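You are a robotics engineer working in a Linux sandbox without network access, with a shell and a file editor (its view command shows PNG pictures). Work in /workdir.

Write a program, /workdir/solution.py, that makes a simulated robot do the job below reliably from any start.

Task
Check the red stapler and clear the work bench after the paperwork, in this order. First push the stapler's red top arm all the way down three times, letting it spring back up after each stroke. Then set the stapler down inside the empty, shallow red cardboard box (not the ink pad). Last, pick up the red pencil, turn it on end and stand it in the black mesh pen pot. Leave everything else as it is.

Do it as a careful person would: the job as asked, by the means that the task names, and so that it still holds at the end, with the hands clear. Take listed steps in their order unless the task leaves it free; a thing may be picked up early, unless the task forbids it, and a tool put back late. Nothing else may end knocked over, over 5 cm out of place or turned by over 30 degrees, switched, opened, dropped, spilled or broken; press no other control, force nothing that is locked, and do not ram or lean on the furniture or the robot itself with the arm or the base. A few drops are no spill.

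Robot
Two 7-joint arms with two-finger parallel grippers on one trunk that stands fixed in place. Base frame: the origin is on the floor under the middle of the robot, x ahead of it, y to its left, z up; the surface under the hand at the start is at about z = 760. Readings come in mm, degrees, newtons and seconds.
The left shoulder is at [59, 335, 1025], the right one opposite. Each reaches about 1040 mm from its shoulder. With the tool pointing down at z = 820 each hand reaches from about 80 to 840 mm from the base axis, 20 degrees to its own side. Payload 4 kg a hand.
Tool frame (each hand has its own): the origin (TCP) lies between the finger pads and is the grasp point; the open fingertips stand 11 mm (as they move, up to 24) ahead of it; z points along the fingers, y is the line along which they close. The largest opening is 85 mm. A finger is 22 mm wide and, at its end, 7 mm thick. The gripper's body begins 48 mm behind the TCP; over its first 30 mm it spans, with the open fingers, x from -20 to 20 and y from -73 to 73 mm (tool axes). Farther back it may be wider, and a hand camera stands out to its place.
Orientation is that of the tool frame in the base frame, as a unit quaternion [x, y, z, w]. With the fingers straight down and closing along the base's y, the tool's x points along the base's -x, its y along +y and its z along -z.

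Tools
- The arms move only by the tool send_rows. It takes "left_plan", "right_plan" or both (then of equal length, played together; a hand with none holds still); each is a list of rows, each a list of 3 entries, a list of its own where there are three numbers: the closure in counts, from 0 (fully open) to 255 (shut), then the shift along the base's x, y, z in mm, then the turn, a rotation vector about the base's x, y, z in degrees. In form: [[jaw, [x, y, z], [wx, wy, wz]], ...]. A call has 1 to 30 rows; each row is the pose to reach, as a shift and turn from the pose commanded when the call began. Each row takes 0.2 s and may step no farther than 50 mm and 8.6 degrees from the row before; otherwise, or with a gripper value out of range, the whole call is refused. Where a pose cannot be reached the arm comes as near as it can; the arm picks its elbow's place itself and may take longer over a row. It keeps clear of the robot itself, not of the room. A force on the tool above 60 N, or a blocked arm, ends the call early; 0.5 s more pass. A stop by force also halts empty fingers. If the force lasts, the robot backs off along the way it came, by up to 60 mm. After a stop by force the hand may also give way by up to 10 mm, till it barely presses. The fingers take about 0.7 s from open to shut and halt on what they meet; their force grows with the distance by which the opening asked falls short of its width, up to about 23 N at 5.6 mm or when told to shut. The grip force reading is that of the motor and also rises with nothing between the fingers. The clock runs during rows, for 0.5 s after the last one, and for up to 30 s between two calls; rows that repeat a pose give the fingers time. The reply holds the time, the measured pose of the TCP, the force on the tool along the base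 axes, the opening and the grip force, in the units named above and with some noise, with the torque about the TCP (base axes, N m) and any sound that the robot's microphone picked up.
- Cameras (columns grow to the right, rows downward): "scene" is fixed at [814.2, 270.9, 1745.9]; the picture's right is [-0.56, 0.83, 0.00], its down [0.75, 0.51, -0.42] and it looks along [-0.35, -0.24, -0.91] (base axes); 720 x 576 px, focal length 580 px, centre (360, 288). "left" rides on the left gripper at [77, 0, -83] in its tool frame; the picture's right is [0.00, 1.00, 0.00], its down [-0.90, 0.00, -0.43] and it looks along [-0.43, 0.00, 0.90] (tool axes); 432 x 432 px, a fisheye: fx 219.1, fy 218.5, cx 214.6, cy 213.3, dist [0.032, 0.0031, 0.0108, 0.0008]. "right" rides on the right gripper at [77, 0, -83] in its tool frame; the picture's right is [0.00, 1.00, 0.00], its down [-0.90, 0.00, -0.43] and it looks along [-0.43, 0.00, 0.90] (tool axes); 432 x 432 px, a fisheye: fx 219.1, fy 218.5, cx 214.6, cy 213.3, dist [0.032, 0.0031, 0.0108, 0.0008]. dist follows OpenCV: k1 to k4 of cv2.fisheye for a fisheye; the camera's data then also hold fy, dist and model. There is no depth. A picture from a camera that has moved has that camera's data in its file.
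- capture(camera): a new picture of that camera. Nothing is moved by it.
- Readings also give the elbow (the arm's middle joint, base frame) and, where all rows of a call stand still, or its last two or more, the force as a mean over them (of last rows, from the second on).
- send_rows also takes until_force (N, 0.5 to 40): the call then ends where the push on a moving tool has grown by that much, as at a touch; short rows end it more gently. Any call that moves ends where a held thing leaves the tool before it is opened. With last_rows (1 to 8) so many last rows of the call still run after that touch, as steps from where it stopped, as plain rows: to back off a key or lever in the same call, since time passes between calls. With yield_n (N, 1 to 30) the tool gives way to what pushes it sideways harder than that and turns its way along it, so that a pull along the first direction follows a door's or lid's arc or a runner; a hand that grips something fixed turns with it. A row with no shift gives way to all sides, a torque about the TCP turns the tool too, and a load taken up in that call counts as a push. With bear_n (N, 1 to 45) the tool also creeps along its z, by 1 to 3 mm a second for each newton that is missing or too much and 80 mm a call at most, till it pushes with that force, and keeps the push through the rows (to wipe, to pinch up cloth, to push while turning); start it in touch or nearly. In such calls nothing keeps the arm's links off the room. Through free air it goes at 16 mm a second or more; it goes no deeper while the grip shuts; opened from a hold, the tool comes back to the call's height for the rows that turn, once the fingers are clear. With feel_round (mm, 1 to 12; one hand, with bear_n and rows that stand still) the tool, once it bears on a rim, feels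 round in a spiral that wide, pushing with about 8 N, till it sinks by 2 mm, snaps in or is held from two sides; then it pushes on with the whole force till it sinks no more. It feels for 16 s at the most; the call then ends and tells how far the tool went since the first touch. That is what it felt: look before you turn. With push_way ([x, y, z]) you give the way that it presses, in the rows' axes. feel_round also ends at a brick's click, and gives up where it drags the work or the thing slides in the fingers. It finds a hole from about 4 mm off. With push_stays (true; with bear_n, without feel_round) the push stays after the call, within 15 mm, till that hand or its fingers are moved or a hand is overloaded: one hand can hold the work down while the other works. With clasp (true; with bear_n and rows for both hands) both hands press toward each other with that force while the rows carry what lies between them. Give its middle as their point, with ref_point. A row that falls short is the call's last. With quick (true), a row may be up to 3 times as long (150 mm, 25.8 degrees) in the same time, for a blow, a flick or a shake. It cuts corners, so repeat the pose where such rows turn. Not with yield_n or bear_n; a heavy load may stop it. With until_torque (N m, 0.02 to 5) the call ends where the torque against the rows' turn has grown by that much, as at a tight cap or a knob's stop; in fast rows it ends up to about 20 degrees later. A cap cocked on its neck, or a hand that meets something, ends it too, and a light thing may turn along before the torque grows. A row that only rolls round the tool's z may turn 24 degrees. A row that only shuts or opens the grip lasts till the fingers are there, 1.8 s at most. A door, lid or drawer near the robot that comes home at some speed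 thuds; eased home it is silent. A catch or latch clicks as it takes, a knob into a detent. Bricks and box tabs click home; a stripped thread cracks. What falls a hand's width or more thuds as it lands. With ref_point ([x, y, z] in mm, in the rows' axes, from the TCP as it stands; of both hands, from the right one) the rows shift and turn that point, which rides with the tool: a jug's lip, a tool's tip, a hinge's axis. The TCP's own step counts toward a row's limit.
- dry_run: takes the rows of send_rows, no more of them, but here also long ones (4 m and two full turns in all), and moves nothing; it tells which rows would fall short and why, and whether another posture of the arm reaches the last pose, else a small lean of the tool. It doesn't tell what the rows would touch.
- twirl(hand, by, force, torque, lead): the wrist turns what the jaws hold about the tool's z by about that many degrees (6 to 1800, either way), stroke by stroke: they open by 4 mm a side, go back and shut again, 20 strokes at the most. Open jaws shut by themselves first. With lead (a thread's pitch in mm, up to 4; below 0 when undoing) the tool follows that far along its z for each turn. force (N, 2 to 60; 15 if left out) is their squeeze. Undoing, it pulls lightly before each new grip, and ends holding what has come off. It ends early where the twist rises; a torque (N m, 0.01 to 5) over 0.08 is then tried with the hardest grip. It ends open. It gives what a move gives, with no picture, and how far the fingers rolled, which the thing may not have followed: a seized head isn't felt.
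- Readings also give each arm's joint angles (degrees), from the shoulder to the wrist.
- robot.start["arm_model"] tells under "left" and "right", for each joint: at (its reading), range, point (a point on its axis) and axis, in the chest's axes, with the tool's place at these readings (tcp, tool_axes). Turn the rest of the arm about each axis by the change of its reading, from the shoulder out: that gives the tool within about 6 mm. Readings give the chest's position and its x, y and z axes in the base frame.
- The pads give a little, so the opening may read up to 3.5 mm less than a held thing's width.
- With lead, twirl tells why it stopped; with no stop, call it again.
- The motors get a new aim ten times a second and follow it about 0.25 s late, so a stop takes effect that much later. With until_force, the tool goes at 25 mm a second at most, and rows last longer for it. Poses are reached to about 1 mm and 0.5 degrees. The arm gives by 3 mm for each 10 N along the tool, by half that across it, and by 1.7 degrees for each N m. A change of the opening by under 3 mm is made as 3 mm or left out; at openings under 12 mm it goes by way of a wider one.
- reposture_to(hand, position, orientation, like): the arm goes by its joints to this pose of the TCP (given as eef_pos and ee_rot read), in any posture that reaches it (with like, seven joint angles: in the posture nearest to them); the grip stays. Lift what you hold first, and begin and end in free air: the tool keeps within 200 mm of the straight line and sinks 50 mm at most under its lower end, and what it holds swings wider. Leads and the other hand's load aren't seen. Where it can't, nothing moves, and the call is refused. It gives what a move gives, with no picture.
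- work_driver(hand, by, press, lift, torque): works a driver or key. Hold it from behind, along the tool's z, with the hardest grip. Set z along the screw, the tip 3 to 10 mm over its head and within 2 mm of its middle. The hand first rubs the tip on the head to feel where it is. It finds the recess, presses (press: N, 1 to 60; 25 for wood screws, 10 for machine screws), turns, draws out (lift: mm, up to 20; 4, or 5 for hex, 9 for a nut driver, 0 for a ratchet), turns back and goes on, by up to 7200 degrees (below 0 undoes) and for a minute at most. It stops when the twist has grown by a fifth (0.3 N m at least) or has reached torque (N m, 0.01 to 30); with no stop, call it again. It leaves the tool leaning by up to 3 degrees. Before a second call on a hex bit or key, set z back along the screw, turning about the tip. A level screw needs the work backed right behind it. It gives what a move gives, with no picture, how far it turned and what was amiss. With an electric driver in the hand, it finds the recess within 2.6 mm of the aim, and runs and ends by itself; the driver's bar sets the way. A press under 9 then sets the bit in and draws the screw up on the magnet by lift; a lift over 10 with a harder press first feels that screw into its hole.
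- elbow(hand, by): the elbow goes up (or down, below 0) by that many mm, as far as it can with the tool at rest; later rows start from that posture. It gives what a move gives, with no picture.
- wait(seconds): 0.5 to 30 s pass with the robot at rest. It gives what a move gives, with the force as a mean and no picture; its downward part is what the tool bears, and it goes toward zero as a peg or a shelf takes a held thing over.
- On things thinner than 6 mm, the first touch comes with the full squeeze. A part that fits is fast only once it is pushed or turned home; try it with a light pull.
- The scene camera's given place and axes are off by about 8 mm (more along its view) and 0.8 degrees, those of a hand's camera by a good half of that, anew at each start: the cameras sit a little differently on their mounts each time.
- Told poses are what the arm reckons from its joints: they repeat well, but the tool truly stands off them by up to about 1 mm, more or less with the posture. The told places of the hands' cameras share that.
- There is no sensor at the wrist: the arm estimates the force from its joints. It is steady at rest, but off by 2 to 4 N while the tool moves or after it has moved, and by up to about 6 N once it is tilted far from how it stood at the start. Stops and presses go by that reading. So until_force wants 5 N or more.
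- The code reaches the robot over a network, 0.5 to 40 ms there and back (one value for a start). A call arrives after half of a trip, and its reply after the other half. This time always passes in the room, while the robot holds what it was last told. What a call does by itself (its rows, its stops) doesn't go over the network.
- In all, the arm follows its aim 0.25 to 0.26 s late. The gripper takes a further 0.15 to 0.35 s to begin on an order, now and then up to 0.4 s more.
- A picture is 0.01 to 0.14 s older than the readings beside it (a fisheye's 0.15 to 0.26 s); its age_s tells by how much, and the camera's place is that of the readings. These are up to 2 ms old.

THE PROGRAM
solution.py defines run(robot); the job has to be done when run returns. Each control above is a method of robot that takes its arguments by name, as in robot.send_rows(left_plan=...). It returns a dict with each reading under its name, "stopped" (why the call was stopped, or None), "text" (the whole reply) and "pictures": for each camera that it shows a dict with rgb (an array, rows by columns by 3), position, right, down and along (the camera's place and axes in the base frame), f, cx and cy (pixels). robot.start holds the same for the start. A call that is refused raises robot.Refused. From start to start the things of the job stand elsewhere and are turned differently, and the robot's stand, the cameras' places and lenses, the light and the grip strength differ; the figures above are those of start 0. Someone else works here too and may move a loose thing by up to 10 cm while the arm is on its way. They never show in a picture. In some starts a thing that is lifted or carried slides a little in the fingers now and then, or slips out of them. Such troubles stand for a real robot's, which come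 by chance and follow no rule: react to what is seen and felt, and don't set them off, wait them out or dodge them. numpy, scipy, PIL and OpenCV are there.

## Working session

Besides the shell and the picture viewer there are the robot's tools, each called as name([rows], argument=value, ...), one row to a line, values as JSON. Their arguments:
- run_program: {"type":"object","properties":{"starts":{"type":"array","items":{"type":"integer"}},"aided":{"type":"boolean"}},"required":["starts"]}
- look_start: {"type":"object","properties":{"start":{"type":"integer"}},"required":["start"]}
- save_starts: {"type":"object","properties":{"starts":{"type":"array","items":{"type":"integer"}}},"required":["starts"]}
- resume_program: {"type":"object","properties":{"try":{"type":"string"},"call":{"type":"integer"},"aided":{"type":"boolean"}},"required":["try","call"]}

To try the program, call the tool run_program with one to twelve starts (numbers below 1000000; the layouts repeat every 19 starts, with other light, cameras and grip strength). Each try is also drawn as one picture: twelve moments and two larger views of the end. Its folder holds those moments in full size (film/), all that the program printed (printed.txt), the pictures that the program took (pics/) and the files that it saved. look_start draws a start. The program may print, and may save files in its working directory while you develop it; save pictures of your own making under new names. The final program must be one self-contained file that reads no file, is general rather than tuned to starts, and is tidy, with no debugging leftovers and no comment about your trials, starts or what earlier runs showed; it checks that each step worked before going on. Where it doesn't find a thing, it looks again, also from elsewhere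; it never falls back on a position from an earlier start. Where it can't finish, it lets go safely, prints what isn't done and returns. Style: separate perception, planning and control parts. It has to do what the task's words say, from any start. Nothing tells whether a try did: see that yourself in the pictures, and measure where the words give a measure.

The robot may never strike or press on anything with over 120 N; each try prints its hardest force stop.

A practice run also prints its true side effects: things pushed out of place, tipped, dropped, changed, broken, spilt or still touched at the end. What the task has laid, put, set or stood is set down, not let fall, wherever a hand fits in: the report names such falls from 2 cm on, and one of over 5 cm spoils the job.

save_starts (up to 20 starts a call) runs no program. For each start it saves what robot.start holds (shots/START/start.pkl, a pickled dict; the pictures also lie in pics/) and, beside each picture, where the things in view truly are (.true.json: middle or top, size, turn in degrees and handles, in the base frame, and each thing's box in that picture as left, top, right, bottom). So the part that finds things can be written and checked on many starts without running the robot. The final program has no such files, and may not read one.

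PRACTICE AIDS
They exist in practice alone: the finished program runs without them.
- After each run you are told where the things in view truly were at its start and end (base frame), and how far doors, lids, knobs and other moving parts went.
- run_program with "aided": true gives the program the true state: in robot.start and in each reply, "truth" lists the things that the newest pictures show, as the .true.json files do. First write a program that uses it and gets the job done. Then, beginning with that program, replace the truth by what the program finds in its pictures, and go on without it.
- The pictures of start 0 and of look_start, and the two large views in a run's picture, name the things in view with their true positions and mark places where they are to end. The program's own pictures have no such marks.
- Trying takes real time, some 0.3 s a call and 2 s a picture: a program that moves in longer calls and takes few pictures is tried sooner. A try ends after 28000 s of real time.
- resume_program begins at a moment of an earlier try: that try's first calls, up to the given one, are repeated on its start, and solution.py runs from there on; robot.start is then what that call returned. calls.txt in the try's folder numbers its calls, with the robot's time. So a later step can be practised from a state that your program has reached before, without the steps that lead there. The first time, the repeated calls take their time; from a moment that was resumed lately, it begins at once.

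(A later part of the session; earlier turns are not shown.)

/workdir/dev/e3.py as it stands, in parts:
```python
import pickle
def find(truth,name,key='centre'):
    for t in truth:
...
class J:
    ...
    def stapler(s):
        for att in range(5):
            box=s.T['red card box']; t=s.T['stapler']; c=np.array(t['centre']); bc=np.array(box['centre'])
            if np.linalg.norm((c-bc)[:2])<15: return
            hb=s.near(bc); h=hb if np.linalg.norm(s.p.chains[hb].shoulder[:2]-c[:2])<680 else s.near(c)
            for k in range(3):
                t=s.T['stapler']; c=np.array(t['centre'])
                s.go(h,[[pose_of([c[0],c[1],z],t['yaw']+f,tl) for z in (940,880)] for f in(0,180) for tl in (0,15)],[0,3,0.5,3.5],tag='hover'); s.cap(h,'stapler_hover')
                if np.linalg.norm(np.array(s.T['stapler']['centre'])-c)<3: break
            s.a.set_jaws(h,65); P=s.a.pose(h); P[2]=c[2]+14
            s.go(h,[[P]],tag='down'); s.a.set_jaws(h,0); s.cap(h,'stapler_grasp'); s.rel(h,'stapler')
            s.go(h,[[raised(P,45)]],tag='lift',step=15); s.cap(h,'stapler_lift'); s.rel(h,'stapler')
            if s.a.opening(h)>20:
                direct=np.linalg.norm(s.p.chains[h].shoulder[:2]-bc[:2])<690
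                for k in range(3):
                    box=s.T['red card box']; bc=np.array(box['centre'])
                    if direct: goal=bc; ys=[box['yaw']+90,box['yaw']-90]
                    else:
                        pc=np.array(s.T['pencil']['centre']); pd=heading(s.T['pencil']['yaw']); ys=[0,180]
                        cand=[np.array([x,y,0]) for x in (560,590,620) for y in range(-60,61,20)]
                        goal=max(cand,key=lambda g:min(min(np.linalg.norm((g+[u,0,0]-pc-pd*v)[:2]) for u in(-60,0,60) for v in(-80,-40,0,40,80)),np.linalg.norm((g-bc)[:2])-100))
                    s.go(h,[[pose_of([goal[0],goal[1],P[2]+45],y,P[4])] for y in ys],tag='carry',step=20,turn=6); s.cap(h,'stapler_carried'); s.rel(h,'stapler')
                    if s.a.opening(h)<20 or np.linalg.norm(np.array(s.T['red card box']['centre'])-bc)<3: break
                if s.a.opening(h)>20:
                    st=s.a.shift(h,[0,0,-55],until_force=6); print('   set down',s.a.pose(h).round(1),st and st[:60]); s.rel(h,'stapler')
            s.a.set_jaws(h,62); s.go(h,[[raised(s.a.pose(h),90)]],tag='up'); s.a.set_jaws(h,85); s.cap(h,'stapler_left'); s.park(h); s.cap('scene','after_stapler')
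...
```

View /workdir/dev/m.png

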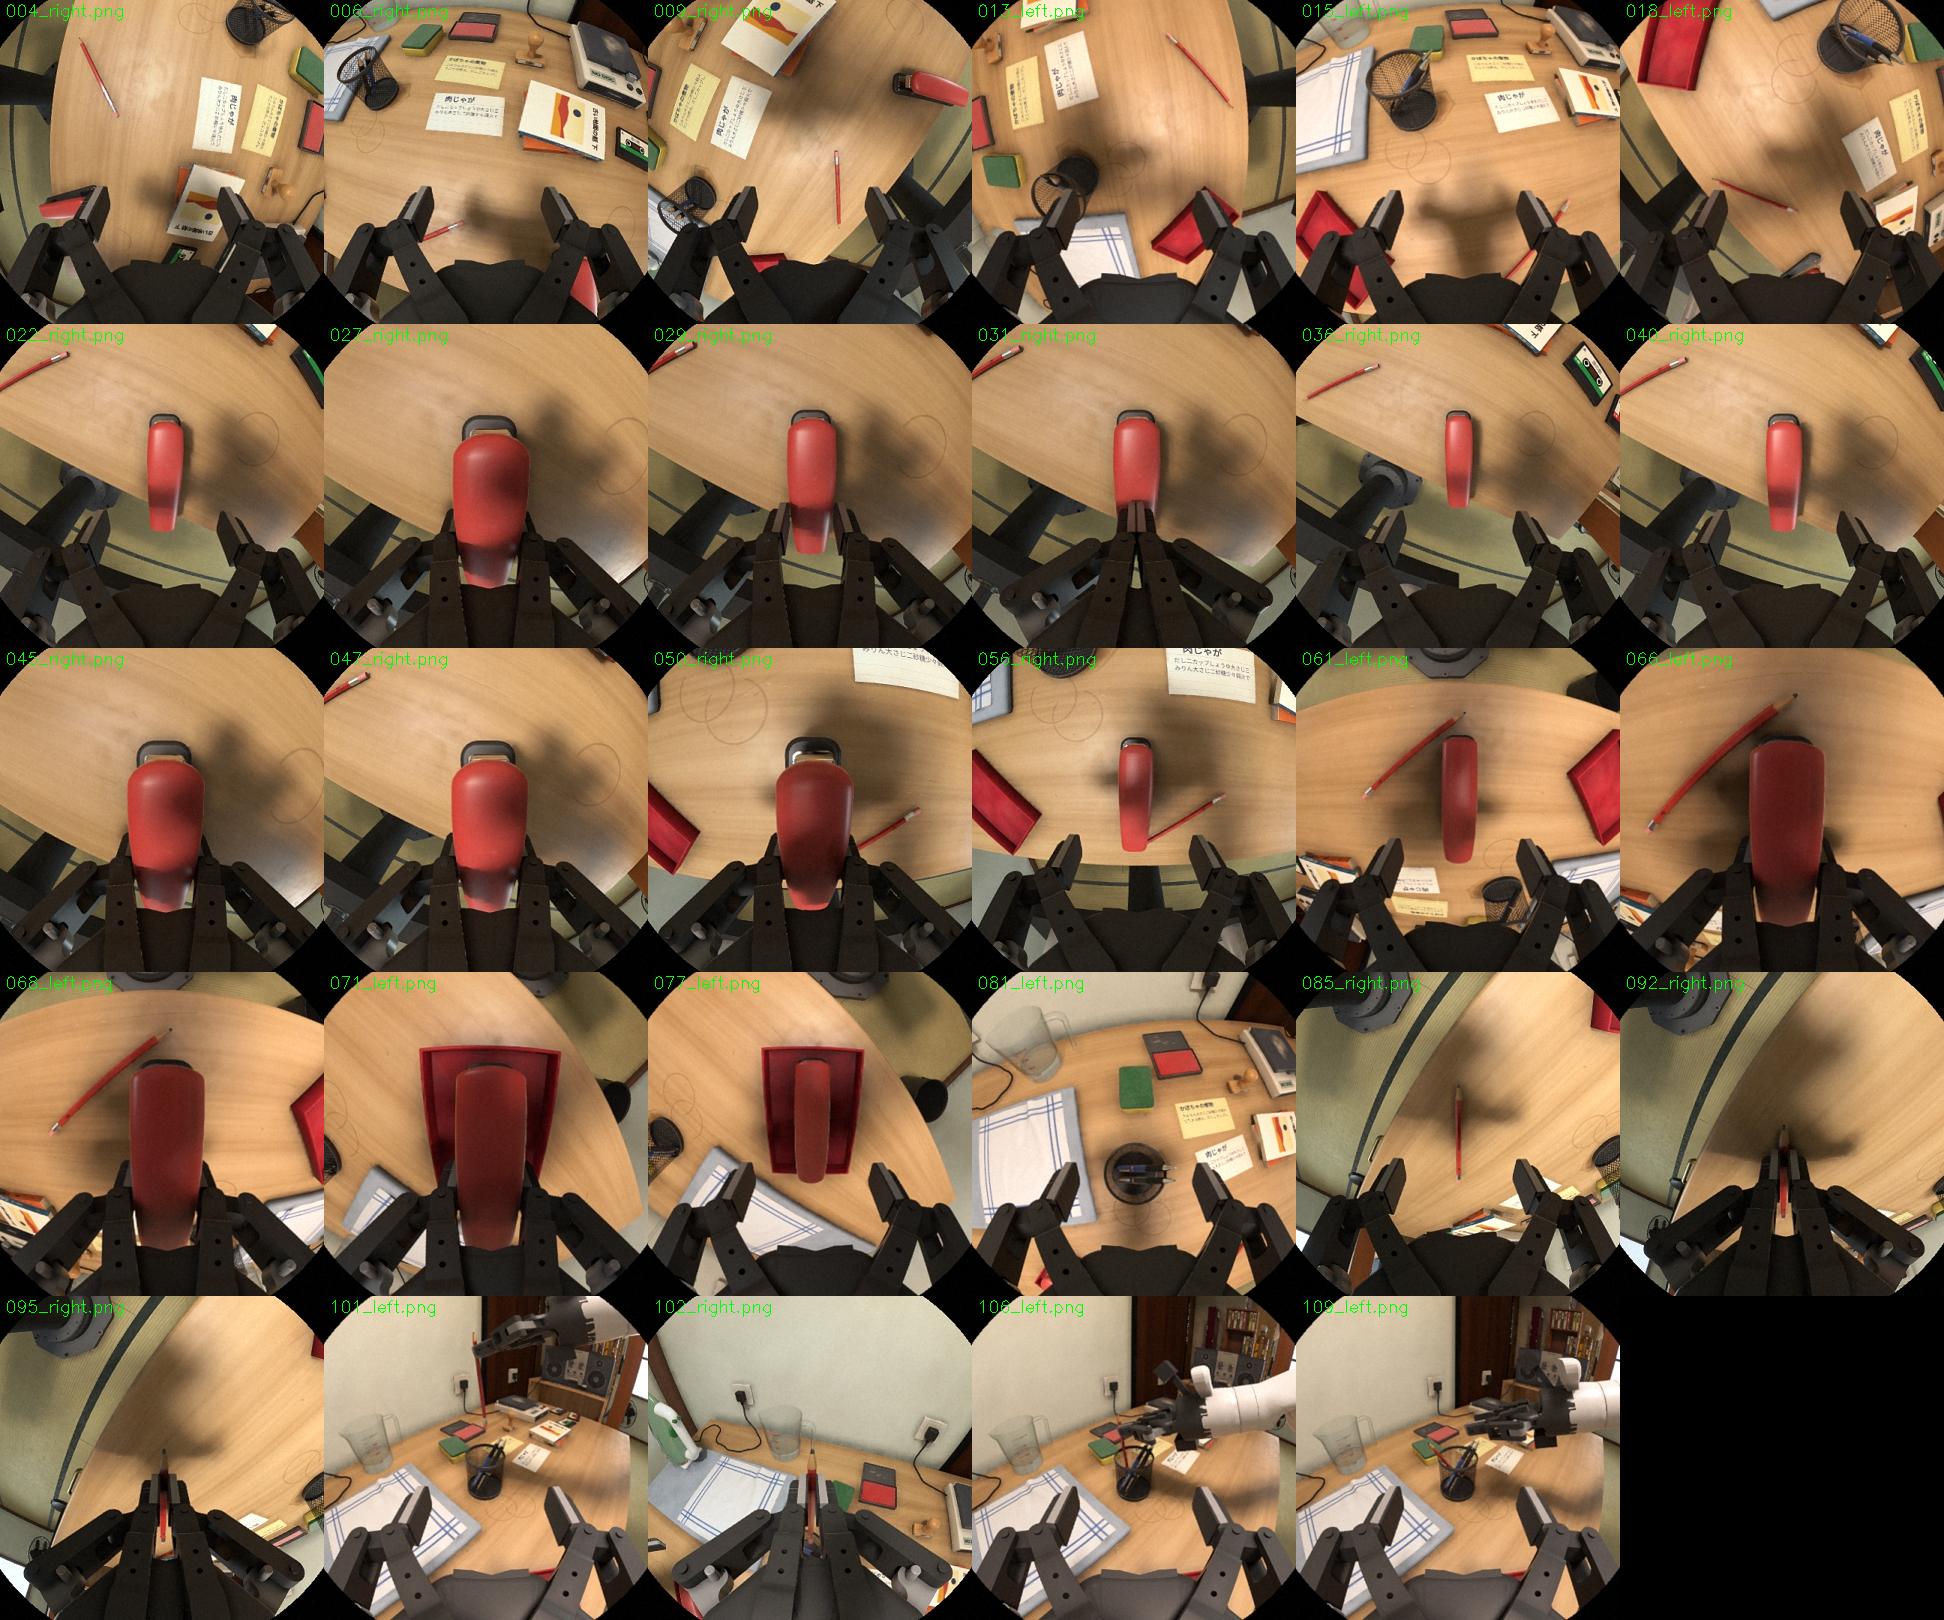

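```bash
cd /workdir; python3 - <<'E'
s=open('dev/e3.py').read()
s=s.replace("P[2]=c[2]+14","P[2]=c[2]+9")
s=s.replace("import pickle\n","import pickle,builtins\nnp.set_printoptions(suppress=True)\n_f=open('notes.txt','w')\ndef print(*a): builtins.print(*a,file=_f,flush=True)\n")
s=s.replace("if np.linalg.norm((c-bc)[:2])<15: return","if np.linalg.norm((c-bc)[:2])<20: return")
open('dev/e3.py','w').write(s)
E
cat parts/a_geo.py parts/c_plan.py parts/d_ctrl.py dev/e3.py > solution.py
```

```text
(no output)
```

run_program(starts=[1,2,3,4,7,9,10,13], aided=true)

```text
start 1: the program ran to its end; ended at 159 s after 96 calls; force stops 0; side effects: none; picture: runs/005_start1/film.png
truly, at the start (base frame, mm): stapler arm middle [698.0, -232.0, 801.0], turned to -0.0 degrees (shut 0.0, open 9.0); stapler middle [698.0, -231.0, 776.0], turned -72.0 degrees; red box top [670.0, 298.0, 764.0], turned 16.0 degrees; pencil middle [613.0, -71.0, 764.0], turned -150.0 degrees; pen pot top [870.0, 150.0, 764.0], turned -90.0 degrees; red card box middle [670.0, 298.0, 773.0], turned 16.0 degrees; new paperback middle [858.0, -208.0, 782.0], turned -97.0 degrees; paperback book middle [855.0, -210.0, 768.0], turned -84.0 degrees
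truly, at the end (base frame, mm): stapler arm middle [670.0, 301.0, 805.0], turned to -0.0 degrees (shut 0.0, open 9.0); stapler middle [671.0, 300.0, 780.0], turned 106.0 degrees; pencil middle [882.0, 167.0, 838.0], turned 97.0 degrees; pen middle [858.0, 146.0, 825.0], turned -100.0 degrees; pen middle [872.0, 143.0, 823.0], turned -106.0 degrees; pen pot middle [870.0, 150.0, 809.0], turned -90.0 degrees; recipe card middle [845.0, -40.0, 761.0], turned -86.0 degrees; recipe card middle [945.0, -25.0, 761.0], turned -93.0 degrees; sponge middle [1030.0, 110.0, 776.0]; red card box middle [672.0, 294.0, 773.0], turned 15.0 degrees; ink pad middle [1120.0, 0.0, 768.0], turned -90.0 degrees; rubber stamp middle [1000.0, -140.0, 799.0], turned -90.0 degrees; handkerchief middle [935.0, 384.0, 779.0], its own corners [[810.0, 508.0, 779.0], [813.0, 260.0, 780.0], [1061.0, 265.0, 779.0], [1059.0, 507.0, 781.0]], 100% lying open; new paperback middle [858.0, -208.0, 782.0], turned -97.0 degrees; paperback book middle [855.0, -210.0, 768.0], turned -84.0 degrees; measuring jug middle [1165.0, 300.0, 832.0], turned -90.0 degrees
truly, parts that move: stapler arm turns from 0 (shut) to 9 (open) degrees: -0 at the start, -0 to -0 on the way, -0 at the end; right bench drawer slides from 0 (shut) to 320 (open) mm: 0 at the start, 0 to 0 on the way, 0 at the end; disc player play key slides from 0 (shut) to 2 (open) mm: -0 at the start, -0 to -0 on the way, -0 at the end; left bench drawer slides from 0 (shut) to 320 (open) mm: 0 at the start, 0 to 0 on the way, 0 at the end; disc player skip key slides from 0 (shut) to 2 (open) mm: -0 at the start, -0 to -0 on the way, -0 at the end; disc player open catch slides from 0 (shut) to 6 (open) mm: -0 at the start, -0 to -0 on the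 way, -0 at the end; iron heat dial turns from 0 (shut) to 270 (open) degrees: 0 at the start, 0 to 0 on the way, 0 at the end

start 2: the program ran to its end; ended at 152 s after 97 calls; force stops 0; side effects: none; picture: runs/005_start2/film.png
truly, at the start (base frame, mm): stapler arm middle [639.0, -136.0, 801.0], turned to -0.0 degrees (shut 0.0, open 9.0); stapler middle [638.0, -137.0, 776.0], turned 65.0 degrees; red box top [555.0, 212.0, 764.0], turned -89.0 degrees; pencil middle [533.0, -184.0, 764.0], turned 63.0 degrees; pen pot top [820.0, 200.0, 764.0], turned -90.0 degrees; red card box middle [555.0, 212.0, 773.0], turned -89.0 degrees
truly, at the end (base frame, mm): stapler arm middle [551.0, 212.0, 805.0], turned to -0.0 degrees (shut 0.0, open 9.0); stapler middle [550.0, 212.0, 780.0], turned 2.0 degrees; red box top [555.0, 212.0, 764.0], turned -89.0 degrees; pencil middle [835.0, 216.0, 838.0], turned 93.0 degrees; pen pot top [822.0, 200.0, 764.0], turned -91.0 degrees; red card box middle [555.0, 212.0, 773.0], turned -89.0 degrees
truly, parts that move: stapler arm turns from 0 (shut) to 9 (open) degrees: -0 at the start, -0 to -0 on the way, -0 at the end; right bench drawer slides from 0 (shut) to 320 (open) mm: 0 at the start, 0 to 0 on the way, 0 at the end; disc player play key slides from 0 (shut) to 2 (open) mm: -0 at the start, -0 to -0 on the way, -0 at the end; disc player open catch slides from 0 (shut) to 6 (open) mm: -0 at the start, -0 to -0 on the way, -0 at the end; disc player skip key slides from 0 (shut) to 2 (open) mm: -0 at the start, -0 to -0 on the way, -0 at the end

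start 3: the program ran to its end; ended at 119 s after 74 calls; force stops 0; side effects: none; picture: runs/005_start3/film.png
truly, at the start (base frame, mm): stapler arm middle [630.0, 15.0, 801.0], turned to -0.0 degrees (shut 0.0, open 9.0); stapler middle [631.0, 16.0, 776.0], turned -143.0 degrees; red box top [579.0, 244.0, 764.0], turned -5.0 degrees; pencil middle [596.0, -266.0, 764.0], turned -47.0 degrees; pen pot top [870.0, 150.0, 764.0], turned -90.0 degrees; red card box middle [579.0, 244.0, 773.0], turned -5.0 degrees
truly, at the end (base frame, mm): stapler arm middle [580.0, 242.0, 805.0], turned to -0.0 degrees (shut 0.0, open 9.0); stapler middle [580.0, 243.0, 780.0], turned -95.0 degrees; red box top [579.0, 244.0, 764.0], turned -5.0 degrees; pencil middle [901.0, 151.0, 849.0], turned -151.0 degrees; pen pot top [870.0, 150.0, 764.0], turned -90.0 degrees; pen middle [858.0, 146.0, 825.0], turned -100.0 degrees; pen middle [875.0, 143.0, 824.0], turned -104.0 degrees; pen pot middle [870.0, 150.0, 809.0], turned -90.0 degrees; recipe card middle [845.0, -40.0, 761.0], turned -86.0 degrees; recipe card middle [945.0, -25.0, 761.0], turned -93.0 degrees; sponge middle [1030.0, 110.0, 776.0]; handkerchief middle [935.0, 384.0, 779.0], its own corners [[810.0, 509.0, 779.0], [813.0, 260.0, 780.0], [1061.0, 265.0, 779.0], [1059.0, 507.0, 781.0]], 100% lying open; ink pad middle [1120.0, 0.0, 768.0], turned -90.0 degrees; rubber stamp middle [1000.0, -140.0, 799.0], turned -90.0 degrees; red card box middle [579.0, 244.0, 773.0], turned -5.0 degrees; new paperback middle [858.0, -208.0, 782.0], turned -97.0 degrees
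truly, parts that move: stapler arm turns from 0 (shut) to 9 (open) degrees: -0 at the start, -0 to -0 on the way, -0 at the end; right bench drawer slides from 0 (shut) to 320 (open) mm: 0 at the start, 0 to 0 on the way, 0 at the end; left bench drawer slides from 0 (shut) to 320 (open) mm: 0 at the start, 0 to 0 on the way, 0 at the end; disc player play key slides from 0 (shut) to 2 (open) mm: -0 at the start, -0 to -0 on the way, -0 at the end

start 4: the program ran to its end; ended at 182 s after 130 calls; force stops 0; side effects: pencil is still touched; picture: runs/005_start4/film.png
truly, at the start (base frame, mm): stapler arm middle [583.0, -159.0, 801.0], turned to -0.0 degrees (shut 0.0, open 9.0); stapler middle [583.0, -158.0, 776.0], turned -73.0 degrees; red box top [511.0, 264.0, 764.0], turned -130.0 degrees; pencil middle [553.0, 27.0, 764.0], turned -161.0 degrees; pen pot top [770.0, 200.0, 764.0], turned -90.0 degrees; red card box middle [511.0, 264.0, 773.0], turned -130.0 degrees; pen middle [758.0, 196.0, 825.0], turned -100.0 degrees; pen middle [775.0, 192.0, 824.0], turned -104.0 degrees; pen pot middle [770.0, 200.0, 809.0], turned -90.0 degrees; new paperback middle [758.0, -158.0, 782.0], turned -97.0 degrees
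truly, at the end (base frame, mm): stapler arm middle [617.0, -59.0, 801.0], turned to -0.0 degrees (shut 0.0, open 9.0); stapler middle [619.0, -59.0, 776.0], turned 180.0 degrees; red box top [511.0, 264.0, 764.0], turned -130.0 degrees; pencil middle [546.0, 25.0, 804.0], turned -160.0 degrees; pen pot top [770.0, 200.0, 764.0], turned -90.0 degrees; recipe card middle [745.0, 10.0, 761.0], turned -86.0 degrees; red card box middle [511.0, 264.0, 773.0], turned -130.0 degrees; right bench drawer middle [639.0, -165.0, 645.0], slid to 0.0 (shut 0.0, open 320.0); new paperback middle [758.0, -158.0, 782.0], turned -97.0 degrees; paperback book middle [755.0, -160.0, 768.0], turned -84.0 degrees; pen middle [758.0, 196.0, 825.0], turned -100.0 degrees; pen pot middle [770.0, 200.0, 809.0], turned -90.0 degrees; pen middle [775.0, 192.0, 824.0], turned -104.0 degrees; recipe card middle [845.0, 25.0, 761.0], turned -93.0 degrees; rubber stamp middle [900.0, -90.0, 799.0], turned -90.0 degrees; cassette middle [745.0, -330.0, 764.0], turned -100.0 degrees
truly, parts that move: stapler arm turns from 0 (shut) to 9 (open) degrees: -0 at the start, -0 to -0 on the way, -0 at the end; disc player play key slides from 0 (shut) to 2 (open) mm: -0 at the start, -0 to -0 on the way, -0 at the end; disc player open catch slides from 0 (shut) to 6 (open) mm: -0 at the start, -0 to -0 on the way, -0 at the end; right bench drawer slides from 0 (shut) to 320 (open) mm: 0 at the start, 0 to 0 on the way, 0 at the end; disc player skip key slides from 0 (shut) to 2 (open) mm: -0 at the start, -0 to -0 on the way, -0 at the end; disc player lid turns from 0 (shut) to 100 (open) degrees: 0.1 at the start, 0.1 to 0.1 on the way, 0.1 at the end

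start 7: the program ran to its end; ended at 113 s after 64 calls; force stops 0; side effects: none; picture: runs/005_start7/film.png
truly, at the start (base frame, mm): stapler arm middle [504.0, 31.0, 801.0], turned to -0.0 degrees (shut 0.0, open 9.0); stapler middle [504.0, 33.0, 776.0], turned -91.0 degrees; red box top [587.0, 380.0, 764.0], turned -48.0 degrees; pencil middle [655.0, -252.0, 764.0], turned -43.0 degrees; pen pot top [820.0, 200.0, 764.0], turned -90.0 degrees; red card box middle [587.0, 380.0, 773.0], turned -48.0 degrees; pen middle [808.0, 196.0, 825.0], turned -100.0 degrees; pen middle [825.0, 192.0, 824.0], turned -104.0 degrees; pen pot middle [820.0, 200.0, 809.0], turned -90.0 degrees
truly, at the end (base frame, mm): stapler arm middle [588.0, 379.0, 805.0], turned to -0.0 degrees (shut 0.0, open 9.0); stapler middle [587.0, 378.0, 780.0], turned 42.0 degrees; red box top [587.0, 380.0, 764.0], turned -48.0 degrees; pencil middle [830.0, 216.0, 836.0], turned -81.0 degrees; pen pot top [820.0, 200.0, 764.0], turned -90.0 degrees; red card box middle [587.0, 380.0, 773.0], turned -48.0 degrees
truly, parts that move: stapler arm turns from 0 (shut) to 9 (open) degrees: -0 at the start, -0 to -0 on the way, -0 at the end; right bench drawer slides from 0 (shut) to 320 (open) mm: 0 at the start, 0 to 0 on the way, 0 at the end; disc player play key slides from 0 (shut) to 2 (open) mm: -0 at the start, -0 to -0 on the way, -0 at the end; disc player open catch slides from 0 (shut) to 6 (open) mm: -0 at the start, -0 to -0 on the way, -0 at the end; disc player skip key slides from 0 (shut) to 2 (open) mm: -0 at the start, -0 to -0 on the way, -0 at the end

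start 9: the program ran to its end; ended at 145 s after 94 calls; force stops 0; side effects: none; picture: runs/005_start9/film.png
truly, at the start (base frame, mm): stapler arm middle [647.0, -245.0, 801.0], turned to -0.0 degrees (shut 0.0, open 9.0); stapler middle [648.0, -244.0, 776.0], turned -148.0 degrees; red box top [570.0, 309.0, 764.0], turned -31.0 degrees; pencil middle [664.0, -57.0, 764.0], turned 164.0 degrees; pen pot top [820.0, 150.0, 764.0], turned -90.0 degrees; red card box middle [570.0, 309.0, 773.0], turned -31.0 degrees; pen middle [808.0, 146.0, 825.0], turned -100.0 degrees; pen middle [825.0, 142.0, 824.0], turned -104.0 degrees; pen pot middle [820.0, 150.0, 809.0], turned -90.0 degrees; left bench drawer middle [689.0, 395.0, 645.0], slid to 0.0 (shut 0.0, open 320.0)
truly, at the end (base frame, mm): stapler arm middle [570.0, 310.0, 805.0], turned to -0.0 degrees (shut 0.0, open 9.0); stapler middle [571.0, 311.0, 780.0], turned -121.0 degrees; red box top [570.0, 309.0, 764.0], turned -31.0 degrees; pencil middle [835.0, 166.0, 838.0], turned 93.0 degrees; pen pot top [821.0, 150.0, 764.0], turned -91.0 degrees; pen middle [810.0, 146.0, 825.0], turned -99.0 degrees; pen middle [825.0, 143.0, 824.0], turned -105.0 degrees; pen pot middle [821.0, 150.0, 809.0], turned -91.0 degrees; recipe card middle [795.0, -40.0, 761.0], turned -86.0 degrees; sponge middle [980.0, 110.0, 776.0]; recipe card middle [895.0, -25.0, 761.0], turned -93.0 degrees; handkerchief middle [885.0, 384.0, 779.0], its own corners [[760.0, 508.0, 779.0], [763.0, 260.0, 780.0], [1011.0, 265.0, 779.0], [1009.0, 507.0, 781.0]], 100% lying open; red card box middle [570.0, 309.0, 773.0], turned -31.0 degrees; ink pad middle [1070.0, 0.0, 768.0], turned -90.0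 degrees; rubber stamp middle [950.0, -140.0, 799.0], turned -90.0 degrees; new paperback middle [808.0, -208.0, 782.0], turned -97.0 degrees
truly, parts that move: stapler arm turns from 0 (shut) to 9 (open) degrees: -0 at the start, -0 to -0 on the way, -0 at the end; left bench drawer slides from 0 (shut) to 320 (open) mm: 0 at the start, 0 to 0 on the way, 0 at the end; right bench drawer slides from 0 (shut) to 320 (open) mm: 0 at the start, 0 to 0 on the way, 0 at the end; disc player play key slides from 0 (shut) to 2 (open) mm: -0 at the start, -0 to -0 on the way, -0 at the end; disc player skip key slides from 0 (shut) to 2 (open) mm: -0 at the start, -0 to -0 on the way, -0 at the end; disc player open catch slides from 0 (shut) to 6 (open) mm: -0 at the start, -0 to -0 on the way, -0 at the end

start 10: the program ran to its end; ended at 153 s after 94 calls; force stops 0; side effects: none; picture: runs/005_start10/film.png
truly, at the start (base frame, mm): stapler arm middle [688.0, -187.0, 801.0], turned to -0.0 degrees (shut 0.0, open 9.0); stapler middle [688.0, -185.0, 776.0], turned -92.0 degrees; red box top [590.0, 0.0, 764.0], turned -177.0 degrees; pencil middle [680.0, -340.0, 764.0], turned -39.0 degrees; pen pot top [870.0, 100.0, 764.0], turned -90.0 degrees; red card box middle [590.0, 0.0, 773.0], turned -177.0 degrees; pen middle [858.0, 96.0, 825.0], turned -100.0 degrees; pen middle [875.0, 92.0, 824.0], turned -104.0 degrees; pen pot middle [870.0, 100.0, 809.0], turned -90.0 degrees; recipe card middle [845.0, -90.0, 761.0], turned -86.0 degrees
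truly, at the end (base frame, mm): stapler arm middle [591.0, -1.0, 805.0], turned to -0.0 degrees (shut 0.0, open 9.0); stapler middle [591.0, 0.0, 780.0], turned -87.0 degrees; red box top [590.0, 0.0, 764.0], turned -177.0 degrees; pencil middle [881.0, 116.0, 837.0], turned -82.0 degrees
truly, parts that move: stapler arm turns from 0 (shut) to 9 (open) degrees: -0 at the start, -0 to 0.1 on the way, -0 at the end; right bench drawer slides from 0 (shut) to 320 (open) mm: 0 at the start, 0 to 0 on the way, 0 at the end; left bench drawer slides from 0 (shut) to 320 (open) mm: 0 at the start, 0 to 0 on the way, 0 at the end; disc player play key slides from 0 (shut) to 2 (open) mm: -0 at the start, -0 to -0 on the way, -0 at the end; disc player skip key slides from 0 (shut) to 2 (open) mm: -0 at the start, -0 to -0 on the way, -0 at the end; disc player open catch slides from 0 (shut) to 6 (open) mm: -0 at the start, -0 to -0 on the way, -0 at the end

start 13: the program ran to its end; ended at 191 s after 131 calls; force stops 0; side effects: none; picture: runs/005_start13/film.png
truly, at the start (base frame, mm): stapler arm middle [574.0, -371.0, 801.0], turned to -0.0 degrees (shut 0.0, open 9.0); stapler middle [575.0, -370.0, 776.0], turned -160.0 degrees; red box top [636.0, 72.0, 764.0], turned -98.0 degrees; pencil middle [508.0, 42.0, 764.0], turned -84.0 degrees; pen pot top [820.0, 100.0, 764.0], turned -90.0 degrees; red card box middle [636.0, 72.0, 773.0], turned -98.0 degrees; new paperback middle [808.0, -258.0, 782.0], turned -97.0 degrees; cassette middle [795.0, -430.0, 764.0], turned -100.0 degrees; paperback book middle [805.0, -260.0, 768.0], turned -84.0 degrees; right bench drawer middle [689.0, -265.0, 645.0], slid to 0.0 (shut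 0.0, open 320.0); cassette middle [790.0, -560.0, 764.0], turned -82.0 degrees
truly, at the end (base frame, mm): stapler arm middle [618.0, -59.0, 801.0], turned to -0.0 degrees (shut 0.0, open 9.0); stapler middle [619.0, -59.0, 776.0], turned -180.0 degrees; red box top [636.0, 72.0, 764.0], turned -98.0 degrees; pencil middle [852.0, 99.0, 849.0], turned 20.0 degrees; pen pot top [820.0, 100.0, 764.0], turned -90.0 degrees
truly, parts that move: stapler arm turns from 0 (shut) to 9 (open) degrees: -0 at the start, -0 to -0 on the way, -0 at the end; right bench drawer slides from 0 (shut) to 320 (open) mm: 0 at the start, 0 to 0 on the way, 0 at the end; left bench drawer slides from 0 (shut) to 320 (open) mm: 0 at the start, 0 to 0 on the way, 0 at the end; disc player play key slides from 0 (shut) to 2 (open) mm: -0 at the start, -0 to -0 on the way, -0 at the end; disc player skip key slides from 0 (shut) to 2 (open) mm: -0 at the start, -0 to -0 on the way, -0 at the end; disc player open catch slides from 0 (shut) to 6 (open) mm: -0 at the start, -0 to -0 on the way, -0 at the end
```

```bash
cd /workdir; for s in 1 2 3 4 7 9 10 13; do echo "== $s"; grep -v -E "^ +[0-9.]+ (stapler|pencil) " runs/005_start$s/notes.txt | grep -v "set down" | grep -v -E "in hand stapler .* -(19|2.)\." | sed -e 's/stopped in row//; s/the commanded pose.*one//; s/(right hand): the force.*//; s/in hand//' | awk '{k=$0; sub(/ t [0-9.]+$/,"",k); print}' | cut -c1-130 | grep -v -E "pencil \[.*(tilt 8[23] |tilt 19 |tilt 20 )" | grep -v -E "stapler.*tilt 0 .*op 3[0-9]"; done
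```

```text
== 1
    stapler [68.7  7.9 15.4] tilt 2 yaw -8.0 op 29.7 t 64.2
65.5 lift left STOP None [-1.1  3.4 -5.8 -0.  -0.6] [46.4, 50.9, 35.9, 77.5, -31.0, 62.2, -5.9] 29.9
    stapler [69.4  8.1 14.2] tilt 2 yaw -8.0 op 29.9 t 65.5
    stapler [69.3  8.9 13.6] tilt 2 yaw -7.7 op 29.9 t 69.7
    stapler [70.4  9.2 -0. ] tilt 2 yaw -7.7 op 29.9 t 71.1
    stapler [-0.7 -0.2 10.3] tilt 14 yaw 179.9 op 38.0 t 88.5
    stapler [-0.2 -0.4 10.4] tilt 14 yaw 179.9 op 38.0 t 89.6
    stapler [-0.8 -0.2 10.4] tilt 14 yaw 179.0 op 38.0 t 91.0
    stapler [ -1.4   0.  -40.7] tilt 14 yaw 179.0 op 34.7 t 93.9
   97.3 red card box [671.0, 298.0, 773.0] 16.0 -> [672.0, 294.0, 773.0] 15.0 0
   table [ 562.2 -100.   785.5 -150.   -15. ]  3 
    pencil [-50.6  -0.4  36.9] tilt 0 yaw -0.0 op 7.6 t 126.3
    pencil [-50.6  -0.2  37.1] tilt 0 yaw 0.1 op 7.6 t 127.5
   q [28.4, 59.9, 17.8, 41.7, 102.9, -30.7, -110.3]
   obs 3 1.6800687126616707
   inserted [888.6 140.8 909.4  45.6  67.1] 911.2614626138293  16 
    pencil [-50.    1.4  36.9] tilt 81 yaw 9.4 op 6.9 t 151.3
{'name': 'pencil', 'centre': [882.0, 167.0, 838.0], 'size': [172.0, 8.0, 8.0], 'yaw': 97.0, 'tilt': 80, 'foot_top_z': [763.0, 913.
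NO ROUTE right park
== 2
64.3 lift left STOP None [-1.6 -0.5 -5.6  0.5 -0.2] [47.7, 57.5, 37.0, 62.7, -32.8, 69.7, -13.5] 34.5
    stapler [-43.8  -0.6  14.7] tilt 1 yaw -1.6 op 34.5 t 64.3
    stapler [-43.3  -1.3  14.9] tilt 1 yaw -1.7 op 34.5 t 67.1
    stapler [-43.2  -2.   -1. ] tilt 1 yaw -1.6 op 34.5 t 68.8
    stapler [-0.2 -0.3  9.2] tilt 11 yaw 1.1 op 38.1 t 84.4
    stapler [-0.6 -0.4  8.7] tilt 11 yaw 1.1 op 38.1 t 85.6
    stapler [-0.3  0.2  8.9] tilt 11 yaw 1.1 op 38.1 t 86.8
    stapler [ -0.5   0.3 -35.5] tilt 11 yaw 1.1 op 38.1 t 89.5
   table [ 560.6 -131.   785.6   63.1  -15. ]  3 
    pencil [-51.7   0.2  37.3] tilt 0 yaw -0.1 op 7.5 t 112.7
    pencil [-51.3   0.3  37.8] tilt 0 yaw -0.1 op 7.5 t 114.0
   q [57.8, 62.2, 53.8, 50.6, -50.0, 17.0, 4.1]
   obs 4 4.674144038890449
   inserted [839.3 191.2 911.7  20.1  67.4] 911.2614626138293  16 
{'name': 'pencil', 'centre': [835.0, 216.0, 838.0], 'size': [172.0, 8.0, 8.0], 'yaw': 93.0, 'tilt': 60, 'foot_top_z': [763.0, 913.
== 3
    stapler [-95.  -33.6   8. ] tilt 0 yaw -10.9 op 0.0 t 38.4
    stapler [-94.9 -33.6  53.6] tilt 0 yaw -10.9 op 0.0 t 39.7
   table [ 555.7 -221.8  786.   133.4  -15. ]  3 
    pencil [-51.6  -0.6  37.8] tilt 0 yaw 179.6 op 7.7 t 91.8
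    pencil [-52.1  -0.7  38.3] tilt 0 yaw 179.6 op 7.7 t 93.0
   q [12.2, 67.3, -60.6, 46.5, -82.2, -28.0, 130.7]
   obs 5 3.192269395998511
   inserted [888.2 141.2 911.7  30.5  67. ] 911.2614626138293  16 
    pencil [-52.2  -0.9  37.5] tilt 81 yaw 173.5 op 7.7 t 112.6
{'name': 'pencil', 'centre': [901.0, 151.0, 849.0], 'size': [172.0, 8.0, 8.0], 'yaw': -151.0, 'tilt': 80, 'foot_top_z': [764.0, 93
NO ROUTE right park
== 4
38.7 lift right STOP None [ 1.7  0.  -6.7 -0.3 -0.1] [26.0, 45.7, 13.9, 81.7, -11.8, 54.0, 97.8] 34.7
    stapler [ 2.3 -0.6 54.4] tilt 1 yaw 177.5 op 36.8 t 83.6
   table [ 496.8    8.   786.8 -161.   -14.9]  3 
    pencil [-51.1   2.   39. ] tilt 12 yaw 1.0 op 6.9 t 155.3
    pencil [-35.1   0.6  74.3] tilt 16 yaw 1.0 op 0.0 t 156.5
   table [ 490.6    5.   786.7 -159.6  -14.7]  3 
NO ROUTE right pcarry
== 7
   table [ 611.7 -211.2  784.8  137.2  -15.2]  3 
    pencil [-51.4  -0.4  36.9] tilt 0 yaw 179.9 op 7.8 t 70.3
    pencil [-51.9  -0.1  37.2] tilt 0 yaw 179.8 op 7.8 t 71.5
   q [27.9, 54.9, -14.6, 53.7, -126.6, -7.1, 137.2]
   obs 4 4.200389407942414
   inserted [838.2 191.9 908.6  35.   67.1] 911.2614626138293  16 
{'name': 'pencil', 'centre': [830.0, 216.0, 836.0], 'size': [172.0, 8.0, 8.0], 'yaw': -81.0, 'tilt': 81, 'foot_top_z': [762.0, 911
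== 9
    stapler [ 0.7 -0.4  8.4] tilt 1 yaw -179.9 op 37.9 t 44.1
    stapler [  0.7   0.3 -36.2] tilt 1 yaw -179.8 op 37.9 t 46.9
    stapler [-74.6  -9.9  30.8] tilt 17 yaw -10.3 op 35.5 t 63.7
64.8 carry left STOP  3 (left hand): the held thing left the tool;  [  -8.2 -199.3   -1.5  -47.7    0. ] [23.6, 44.4, 0.5, 82.2, -
    stapler [-73.9 -44.7  52.7] tilt 0 yaw -33.3 op 0.0 t 64.8
   table [606.8 -40.4 785.6 164.  -15.2]  3 
    pencil [-50.8   0.3  37.7] tilt 0 yaw -0.0 op 7.6 t 115.8
    pencil [-51.2  -0.5  37.8] tilt 0 yaw -0.0 op 7.6 t 116.9
   q [22.4, 57.3, -39.1, 57.5, -74.8, -37.3, 95.0]
   obs 5 2.676154601054947
   inserted [838.2 142.6 910.6  17.2  67.5] 911.2614626138293  16 
    pencil [-51.5   1.   36.7] tilt 81 yaw 5.8 op 6.8 t 138.2
{'name': 'pencil', 'centre': [835.0, 166.0, 838.0], 'size': [172.0, 8.0, 8.0], 'yaw': 93.0, 'tilt': 70, 'foot_top_z': [763.0, 914.
NO ROUTE right park
== 10
    stapler [-69.5  45.5   8.8] tilt 0 yaw -130.9 op 0.0 t 37.7
    stapler [-68.8  45.1  54.3] tilt 0 yaw -130.4 op 0.0 t 39.0
    stapler [ 0.1  0.6 15.7] tilt 1 yaw 0.1 op 35.2 t 58.8
    stapler [ 0.2  0.4 15.5] tilt 1 yaw 0.1 op 35.2 t 62.3
    stapler [  1.1   1.  -18.8] tilt 1 yaw 0.2 op 36.0 t 64.8
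   table [ 633.9 -302.6  785.5  141.1  -15. ]  3 
    pencil [-51.5  -0.1  37.4] tilt 0 yaw 179.9 op 7.6 t 93.0
    pencil [-52.  -0.  37.] tilt 0 yaw 179.9 op 7.6 t 94.3
97.1 pcarry right STOP  12 (right hand): the held thing left the tool;  [-216.8 -297.2 -131.6   88.4  -56.8] [4.8, 47.9, -3.2, 56.
   q [4.8, 47.9, -3.2, 56.6, -8.1, 76.8, 96.4]
   table [ 641.6 -190.3  785.5  110.   -14.9]  3 
    pencil [-51.3   0.2  36.8] tilt 18 yaw -180.0 op 7.6 t 119.1
    pencil [-50.7   0.4  37.5] tilt 18 yaw -180.0 op 7.6 t 120.4
   q [15.4, 56.3, -11.9, 49.7, -52.4, 19.3, 68.8]
   obs 3 1.7295015709704897
   inserted [888.1  90.8 910.2  42.9  67.4] 911.2614626138293  16 
{'name': 'pencil', 'centre': [881.0, 116.0, 837.0], 'size': [172.0, 8.0, 8.0], 'yaw': -82.0, 'tilt': 63, 'foot_top_z': [762.0, 911
== 13
    stapler [-0.8 -0.8 10. ] tilt 1 yaw 179.9 op 37.4 t 128.7
    stapler [ -0.7  -0.5 -33.6] tilt 1 yaw 179.9 op 37.4 t 131.5
   table [514.8 -17.3 785.7 -83.9 -15. ]  3 
    pencil [-51.6  -0.4  37.2] tilt 22 yaw -0.1 op 6.6 t 159.6
    pencil [-51.1  -0.   37.3] tilt 22 yaw -0.1 op 6.6 t 160.7
   q [51.5, 51.3, 35.8, 66.8, -0.6, 3.9, -29.1]
   obs 5 2.626831899323409
   inserted [838.   92.4 911.   14.6  67.2] 911.2614626138293  16 
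{'name': 'pencil', 'centre': [852.0, 99.0, 849.0], 'size': [172.0, 8.0, 8.0], 'yaw': 20.0, 'tilt': 81, 'foot_top_z': [764.0, 935.0
```

```bash
cd /workdir; for s in 1 2 3 9 10; do echo "== $s"; grep -v "in hand stapler.*tilt 0 .*op 3" runs/005_start$s/notes.txt | grep -n "" | head -9 | cut -c1-150; done; echo == 4;  grep -E "set down|STOP|pencil|NO" runs/005_start4/notes.txt | cut -c1-150;  echo == 10;  grep -E "STOP| pencil \[.*->|NO" runs/005_start10/notes.txt | cut -c1-150; sed -n 14,24p runs/005_start3/calls.txt | tr '\n' ';'
```

```text
== 1
1:   41.3 stapler [698.0, -231.0, 776.0] -72.0 -> [698.0, -233.0, 820.0] -72.0 0
2:   45.3 stapler [698.0, -233.0, 820.0] -72.0 -> [561.0, 60.0, 821.0] 0.0 0
3:   set down [560.4  60.3 786.  180.   -0. ] stopped in row 6 (right hand): the force on the tool changed
4:   51.4 stapler [561.0, 61.0, 821.0] 0.0 -> [561.0, 60.0, 776.0] 0.0 0
5:   62.7 stapler [561.0, 60.0, 776.0] 0.0 -> [630.0, 42.0, 776.0] -5.0 0
6:   64.2 stapler [630.0, 42.0, 776.0] -5.0 -> [631.0, 49.0, 776.0] -8.0 2
7:   in hand stapler [68.7  7.9 15.4] tilt 2 yaw -8.0 op 29.7 t 64.2
8:65.5 lift left STOP None [-1.1  3.4 -5.8 -0.  -0.6] [46.4, 50.9, 35.9, 77.5, -31.0, 62.2, -5.9] 29.9
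9:   65.5 stapler [631.0, 49.0, 776.0] -8.0 -> [629.0, 56.0, 809.0] -8.0 2
== 2
1:   40.7 stapler [638.0, -137.0, 776.0] 65.0 -> [638.0, -138.0, 821.0] 65.0 0
2:   43.7 stapler [638.0, -137.0, 821.0] 65.0 -> [591.0, 0.0, 821.0] 0.0 0
3:   set down [589.8   0.  784.7   0.2   0.2] stopped in row 6 (right hand): the force on the tool changed
4:   49.8 stapler [590.0, 0.0, 821.0] 0.0 -> [590.0, 0.0, 776.0] 0.0 0
5:   61.6 stapler [590.0, 0.0, 776.0] 0.0 -> [553.0, 16.0, 776.0] 0.0 1
6:   63.1 stapler [553.0, 16.0, 776.0] 0.0 -> [548.0, 3.0, 776.0] -3.0 0
7:64.3 lift left STOP None [-1.6 -0.5 -5.6  0.5 -0.2] [47.7, 57.5, 37.0, 62.7, -32.8, 69.7, -13.5] 34.5
8:   64.3 stapler [548.0, 3.0, 776.0] -3.0 -> [544.0, 0.0, 810.0] -1.0 1
9:   in hand stapler [-43.8  -0.6  14.7] tilt 1 yaw -1.6 op 34.5 t 64.3
== 3
1:   36.7 stapler [631.0, 16.0, 776.0] -143.0 -> [679.0, 33.0, 776.0] -144.0 0
2:   38.4 stapler [679.0, 33.0, 776.0] -144.0 -> [727.0, 46.0, 776.0] -154.0 0
3:   in hand stapler [-95.  -33.6   8. ] tilt 0 yaw -10.9 op 0.0 t 38.4
4:   in hand stapler [-94.9 -33.6  53.6] tilt 0 yaw -10.9 op 0.0 t 39.7
5:   58.0 stapler [727.0, 46.0, 776.0] -154.0 -> [727.0, 46.0, 821.0] -154.0 0
6:   61.2 stapler [727.0, 46.0, 821.0] -154.0 -> [579.0, 243.0, 821.0] -95.0 0
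7:   set down [579.3 243.6 788.9  84.9  15.2] stopped in row 6 (left hand): the force on the tool changed 
8:   67.0 stapler [579.0, 243.0, 821.0] -95.0 -> [580.0, 243.0, 780.0] -95.0 0
9:   table [ 555.7 -221.8  786.   133.4  -15. ] stopped in row 3 (right hand): the force on the to
== 9
1:   40.3 stapler [648.0, -244.0, 776.0] -148.0 -> [648.0, -245.0, 822.0] -148.0 0
2:   44.1 stapler [648.0, -245.0, 822.0] -148.0 -> [561.0, 61.0, 821.0] -180.0 1
3:   in hand stapler [ 0.7 -0.4  8.4] tilt 1 yaw -179.9 op 37.9 t 44.1
4:   set down [560.   61.1 784.8  -0.2  -0.5] stopped in row 6 (right hand): the force on the tool changed
5:   in hand stapler [  0.7   0.3 -36.2] tilt 1 yaw -179.8 op 37.9 t 46.9
6:   49.5 stapler [561.0, 61.0, 821.0] -180.0 -> [560.0, 61.0, 776.0] -180.0 0
7:   61.0 stapler [560.0, 61.0, 776.0] -180.0 -> [632.0, 44.0, 776.0] 176.0 0
8:   62.5 stapler [632.0, 44.0, 776.0] 176.0 -> [634.0, 50.0, 776.0] 171.0 0
9:   63.7 stapler [634.0, 50.0, 776.0] 171.0 -> [634.0, 53.0, 797.0] 170.0 17
== 10
1:   35.6 stapler [688.0, -185.0, 776.0] -92.0 -> [741.0, -254.0, 776.0] -52.0 0
2:   37.7 stapler [741.0, -254.0, 776.0] -52.0 -> [731.0, -256.0, 776.0] -43.0 0
3:   in hand stapler [-69.5  45.5   8.8] tilt 0 yaw -130.9 op 0.0 t 37.7
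4:   in hand stapler [-68.8  45.1  54.3] tilt 0 yaw -130.4 op 0.0 t 39.0
5:   58.8 stapler [730.0, -257.0, 776.0] -42.0 -> [730.0, -257.0, 815.0] -42.0 1
6:   in hand stapler [ 0.1  0.6 15.7] tilt 1 yaw 0.1 op 35.2 t 58.8
7:   62.3 stapler [730.0, -257.0, 815.0] -42.0 -> [590.0, 0.0, 814.0] -87.0 1
8:   in hand stapler [ 0.2  0.4 15.5] tilt 1 yaw 0.1 op 35.2 t 62.3
9:   set down [591.    0.2 795.2 -87.2  -0.1] stopped in row 5 (right hand): the force on the tool changed
== 4
38.7 lift right STOP None [ 1.7  0.  -6.7 -0.3 -0.1] [26.0, 45.7, 13.9, 81.7, -11.8, 54.0, 97.8] 34.7
   set down [620.4 -59.1 791.7   0.5  -0.1] stopped in row 6 (right hand): the force on the tool changed
   set down [620.2 -59.5 785.1   0.1  -0.2] stopped in row 6 (right hand): the force on the tool changed
   set down [619.9 -61.2 830.5   0.1  -0.1] stopped in row 2 (right hand): the force on the tool changed
   set down [619.9 -60.  784.7 179.9  -0.3] stopped in row 6 (right hand): the force on the tool changed
   set down [620.2 -59.3 784.1  -0.   -0.1] stopped in row 6 (right hand): the force on the tool changed
   155.3 pencil [553.0, 27.0, 764.0] -161.0 -> [552.0, 29.0, 764.0] -160.0 12
   in hand pencil [-51.1   2.   39. ] tilt 12 yaw 1.0 op 6.9 t 155.3
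   156.5 pencil [552.0, 29.0, 764.0] -160.0 -> [546.0, 25.0, 767.0] -160.0 16
   in hand pencil [-35.1   0.6  74.3] tilt 16 yaw 1.0 op 0.0 t 156.5
   in hand pencil [-51.2  -0.2  38.3] tilt 19 yaw -0.4 op 6.9 t 181.3
   182.4 pencil [546.0, 25.0, 764.0] -160.0 -> [546.0, 25.0, 804.0] -160.0 19
   in hand pencil [-51.2  -0.4  37.9] tilt 19 yaw -0.4 op 6.9 t 182.4
NO ROUTE right pcarry
== 10
   94.3 pencil [680.0, -340.0, 764.0] -39.0 -> [680.0, -340.0, 805.0] -39.0 0
97.1 pcarry right STOP stopped in row 12 (right hand): the held thing left the tool; the commanded pose is now the measured one [-216.8 -297.2 -131.6 
   97.1 pencil [680.0, -340.0, 805.0] -39.0 -> [662.0, -246.0, 764.0] -70.0 17
   120.4 pencil [662.0, -246.0, 764.0] -70.0 -> [662.0, -245.0, 804.0] -70.0 18
   129.3 pencil [662.0, -245.0, 804.0] -70.0 -> [888.0, 96.0, 996.0] -135.0 82
   133.8 pencil [888.0, 96.0, 996.0] -135.0 -> [898.0, 101.0, 995.0] -135.0 83
   140.8 pencil [898.0, 101.0, 995.0] -135.0 -> [899.0, 100.0, 849.0] -134.0 82
   144.6 pencil [899.0, 100.0, 849.0] -134.0 -> [881.0, 116.0, 837.0] -82.0 63
14 26.3 s capture;15 30.8 s send_rows;16 30.8 s capture;17 34.2 s send_rows;18 34.2 s capture;19 35.6 s send_rows;20 36.7 s send_rows;21 38.4 s send_rows;22 38.4 s capture;23 39.7 s send_rows;24 39.7 s capture;
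```

```bash
cd /workdir; cat > dev/logs.py <<'E'
import pickle,glob,numpy as np
def load(d): return pickle.load(open(f'/workdir/runs/{d}/log.pkl','rb'))
def find(truth,name,key='centre'):
    for t in truth:
        if t['name']==name and key in t: return t
E
python3 - <<'E'
import sys; sys.path.insert(0,'/workdir/dev')
from logs import *
import cv2
ims=[]
for d in ['005_start%d'%s for s in (1,2,3,4,7,9,10,13)]:
    for tag,c,r,L in load(d):
        if tag=='stapler_grasp':
            t=find(r['truth'],'stapler')
            print(d,c,L[c+'_eef_pos'],L[c+'_wrist_force'],L[c+'_opening'],L[c+'_finger_force'],t['centre'])
            if d in('005_start4','005_start10') : ims.append(r['pictures'][c]['rgb'][100:400,66:366])
cv2.imwrite('/workdir/dev/m.png',np.hstack(ims[:6])[...,::-1])
E
```

```text
005_start1 right [697.3, -231.1, 786.0] [0.7, 1.3, 1.0] 37.5 35.1 [698.0, -231.0, 776.0]
005_start1 left [562.2, 57.0, 791.0] [-1.9, -2.6, 9.0] 29.7 29.7 [631.0, 49.0, 776.0]
005_start1 left [662.9, 361.2, 808.3] [-1.3, -0.3, 3.9] 38.0 34.2 [663.0, 362.0, 798.0]
005_start2 right [637.9, -137.6, 784.9] [0.1, -0.3, 2.3] 38.1 30.8 [638.0, -137.0, 776.0]
005_start2 left [591.2, 0.9, 790.6] [0.6, 4.0, 7.4] 34.8 31.3 [548.0, 3.0, 776.0]
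005_start2 left [514.2, 210.7, 803.2] [-0.1, -1.1, 5.0] 38.1 30.9 [514.0, 211.0, 794.0]
005_start3 left [630.9, 15.8, 784.2] [-1.3, 1.7, 0.9] 0.0 30.3 [727.0, 46.0, 776.0]
005_start3 left [726.4, 46.2, 784.9] [-1.8, 1.9, 0.8] 38.1 41.6 [727.0, 46.0, 776.0]
005_start4 right [581.4, -158.6, 791.7] [-9.3, -3.3, 14.5] 34.7 23.1 [578.0, -150.0, 776.0]
005_start4 right [627.7, -59.8, 785.1] [-1.9, -0.8, -1.0] 38.0 22.8 [628.0, -60.0, 776.0]
005_start4 right [620.0, -59.3, 785.9] [0.3, -0.3, 0.0] 38.0 23.1 [620.0, -59.0, 776.0]
005_start4 right [622.1, -61.9, 784.6] [0.7, 0.4, -0.6] 38.0 23.0 [622.0, -62.0, 776.0]
005_start4 right [620.9, -59.9, 784.4] [0.8, 0.5, -0.5] 38.0 23.1 [620.0, -60.0, 776.0]
005_start7 left [504.4, 32.3, 784.8] [0.7, 0.9, 1.2] 38.1 43.2 [504.0, 33.0, 776.0]
005_start9 right [647.7, -244.3, 784.6] [-1.1, -1.3, 2.4] 37.9 24.7 [648.0, -244.0, 776.0]
005_start9 left [559.6, 59.5, 787.1] [1.4, 0.4, 2.1] 36.4 25.2 [634.0, 50.0, 776.0]
005_start9 left [642.0, 80.2, 784.5] [0.7, 1.5, 1.8] 37.9 24.2 [643.0, 80.0, 776.0]
005_start10 right [688.1, -184.9, 784.8] [-0.6, 2.0, -0.9] 0.0 23.5 [731.0, -256.0, 776.0]
005_start10 right [730.7, -256.4, 785.0] [-2.7, 1.2, 0.4] 37.9 29.3 [730.0, -257.0, 776.0]
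005_start13 right [575.1, -370.5, 785.0] [-1.7, -0.1, -1.8] 38.1 37.0 [575.0, -371.0, 776.0]
005_start13 right [620.8, -60.5, 785.1] [-0.9, -0.8, 0.4] 38.1 36.5 [621.0, -60.0, 776.0]
005_start13 right [620.9, -58.4, 784.1] [-0.6, -0.5, 3.5] 38.1 36.5 [620.0, -58.0, 776.0]
005_start13 right [618.2, -59.8, 784.3] [-1.5, 0.2, 1.4] 38.1 37.4 [620.0, -60.0, 776.0]
005_start13 right [623.2, -59.1, 786.1] [-1.7, -0.7, 4.5] 37.4 36.7 [622.0, -59.0, 776.0]
```

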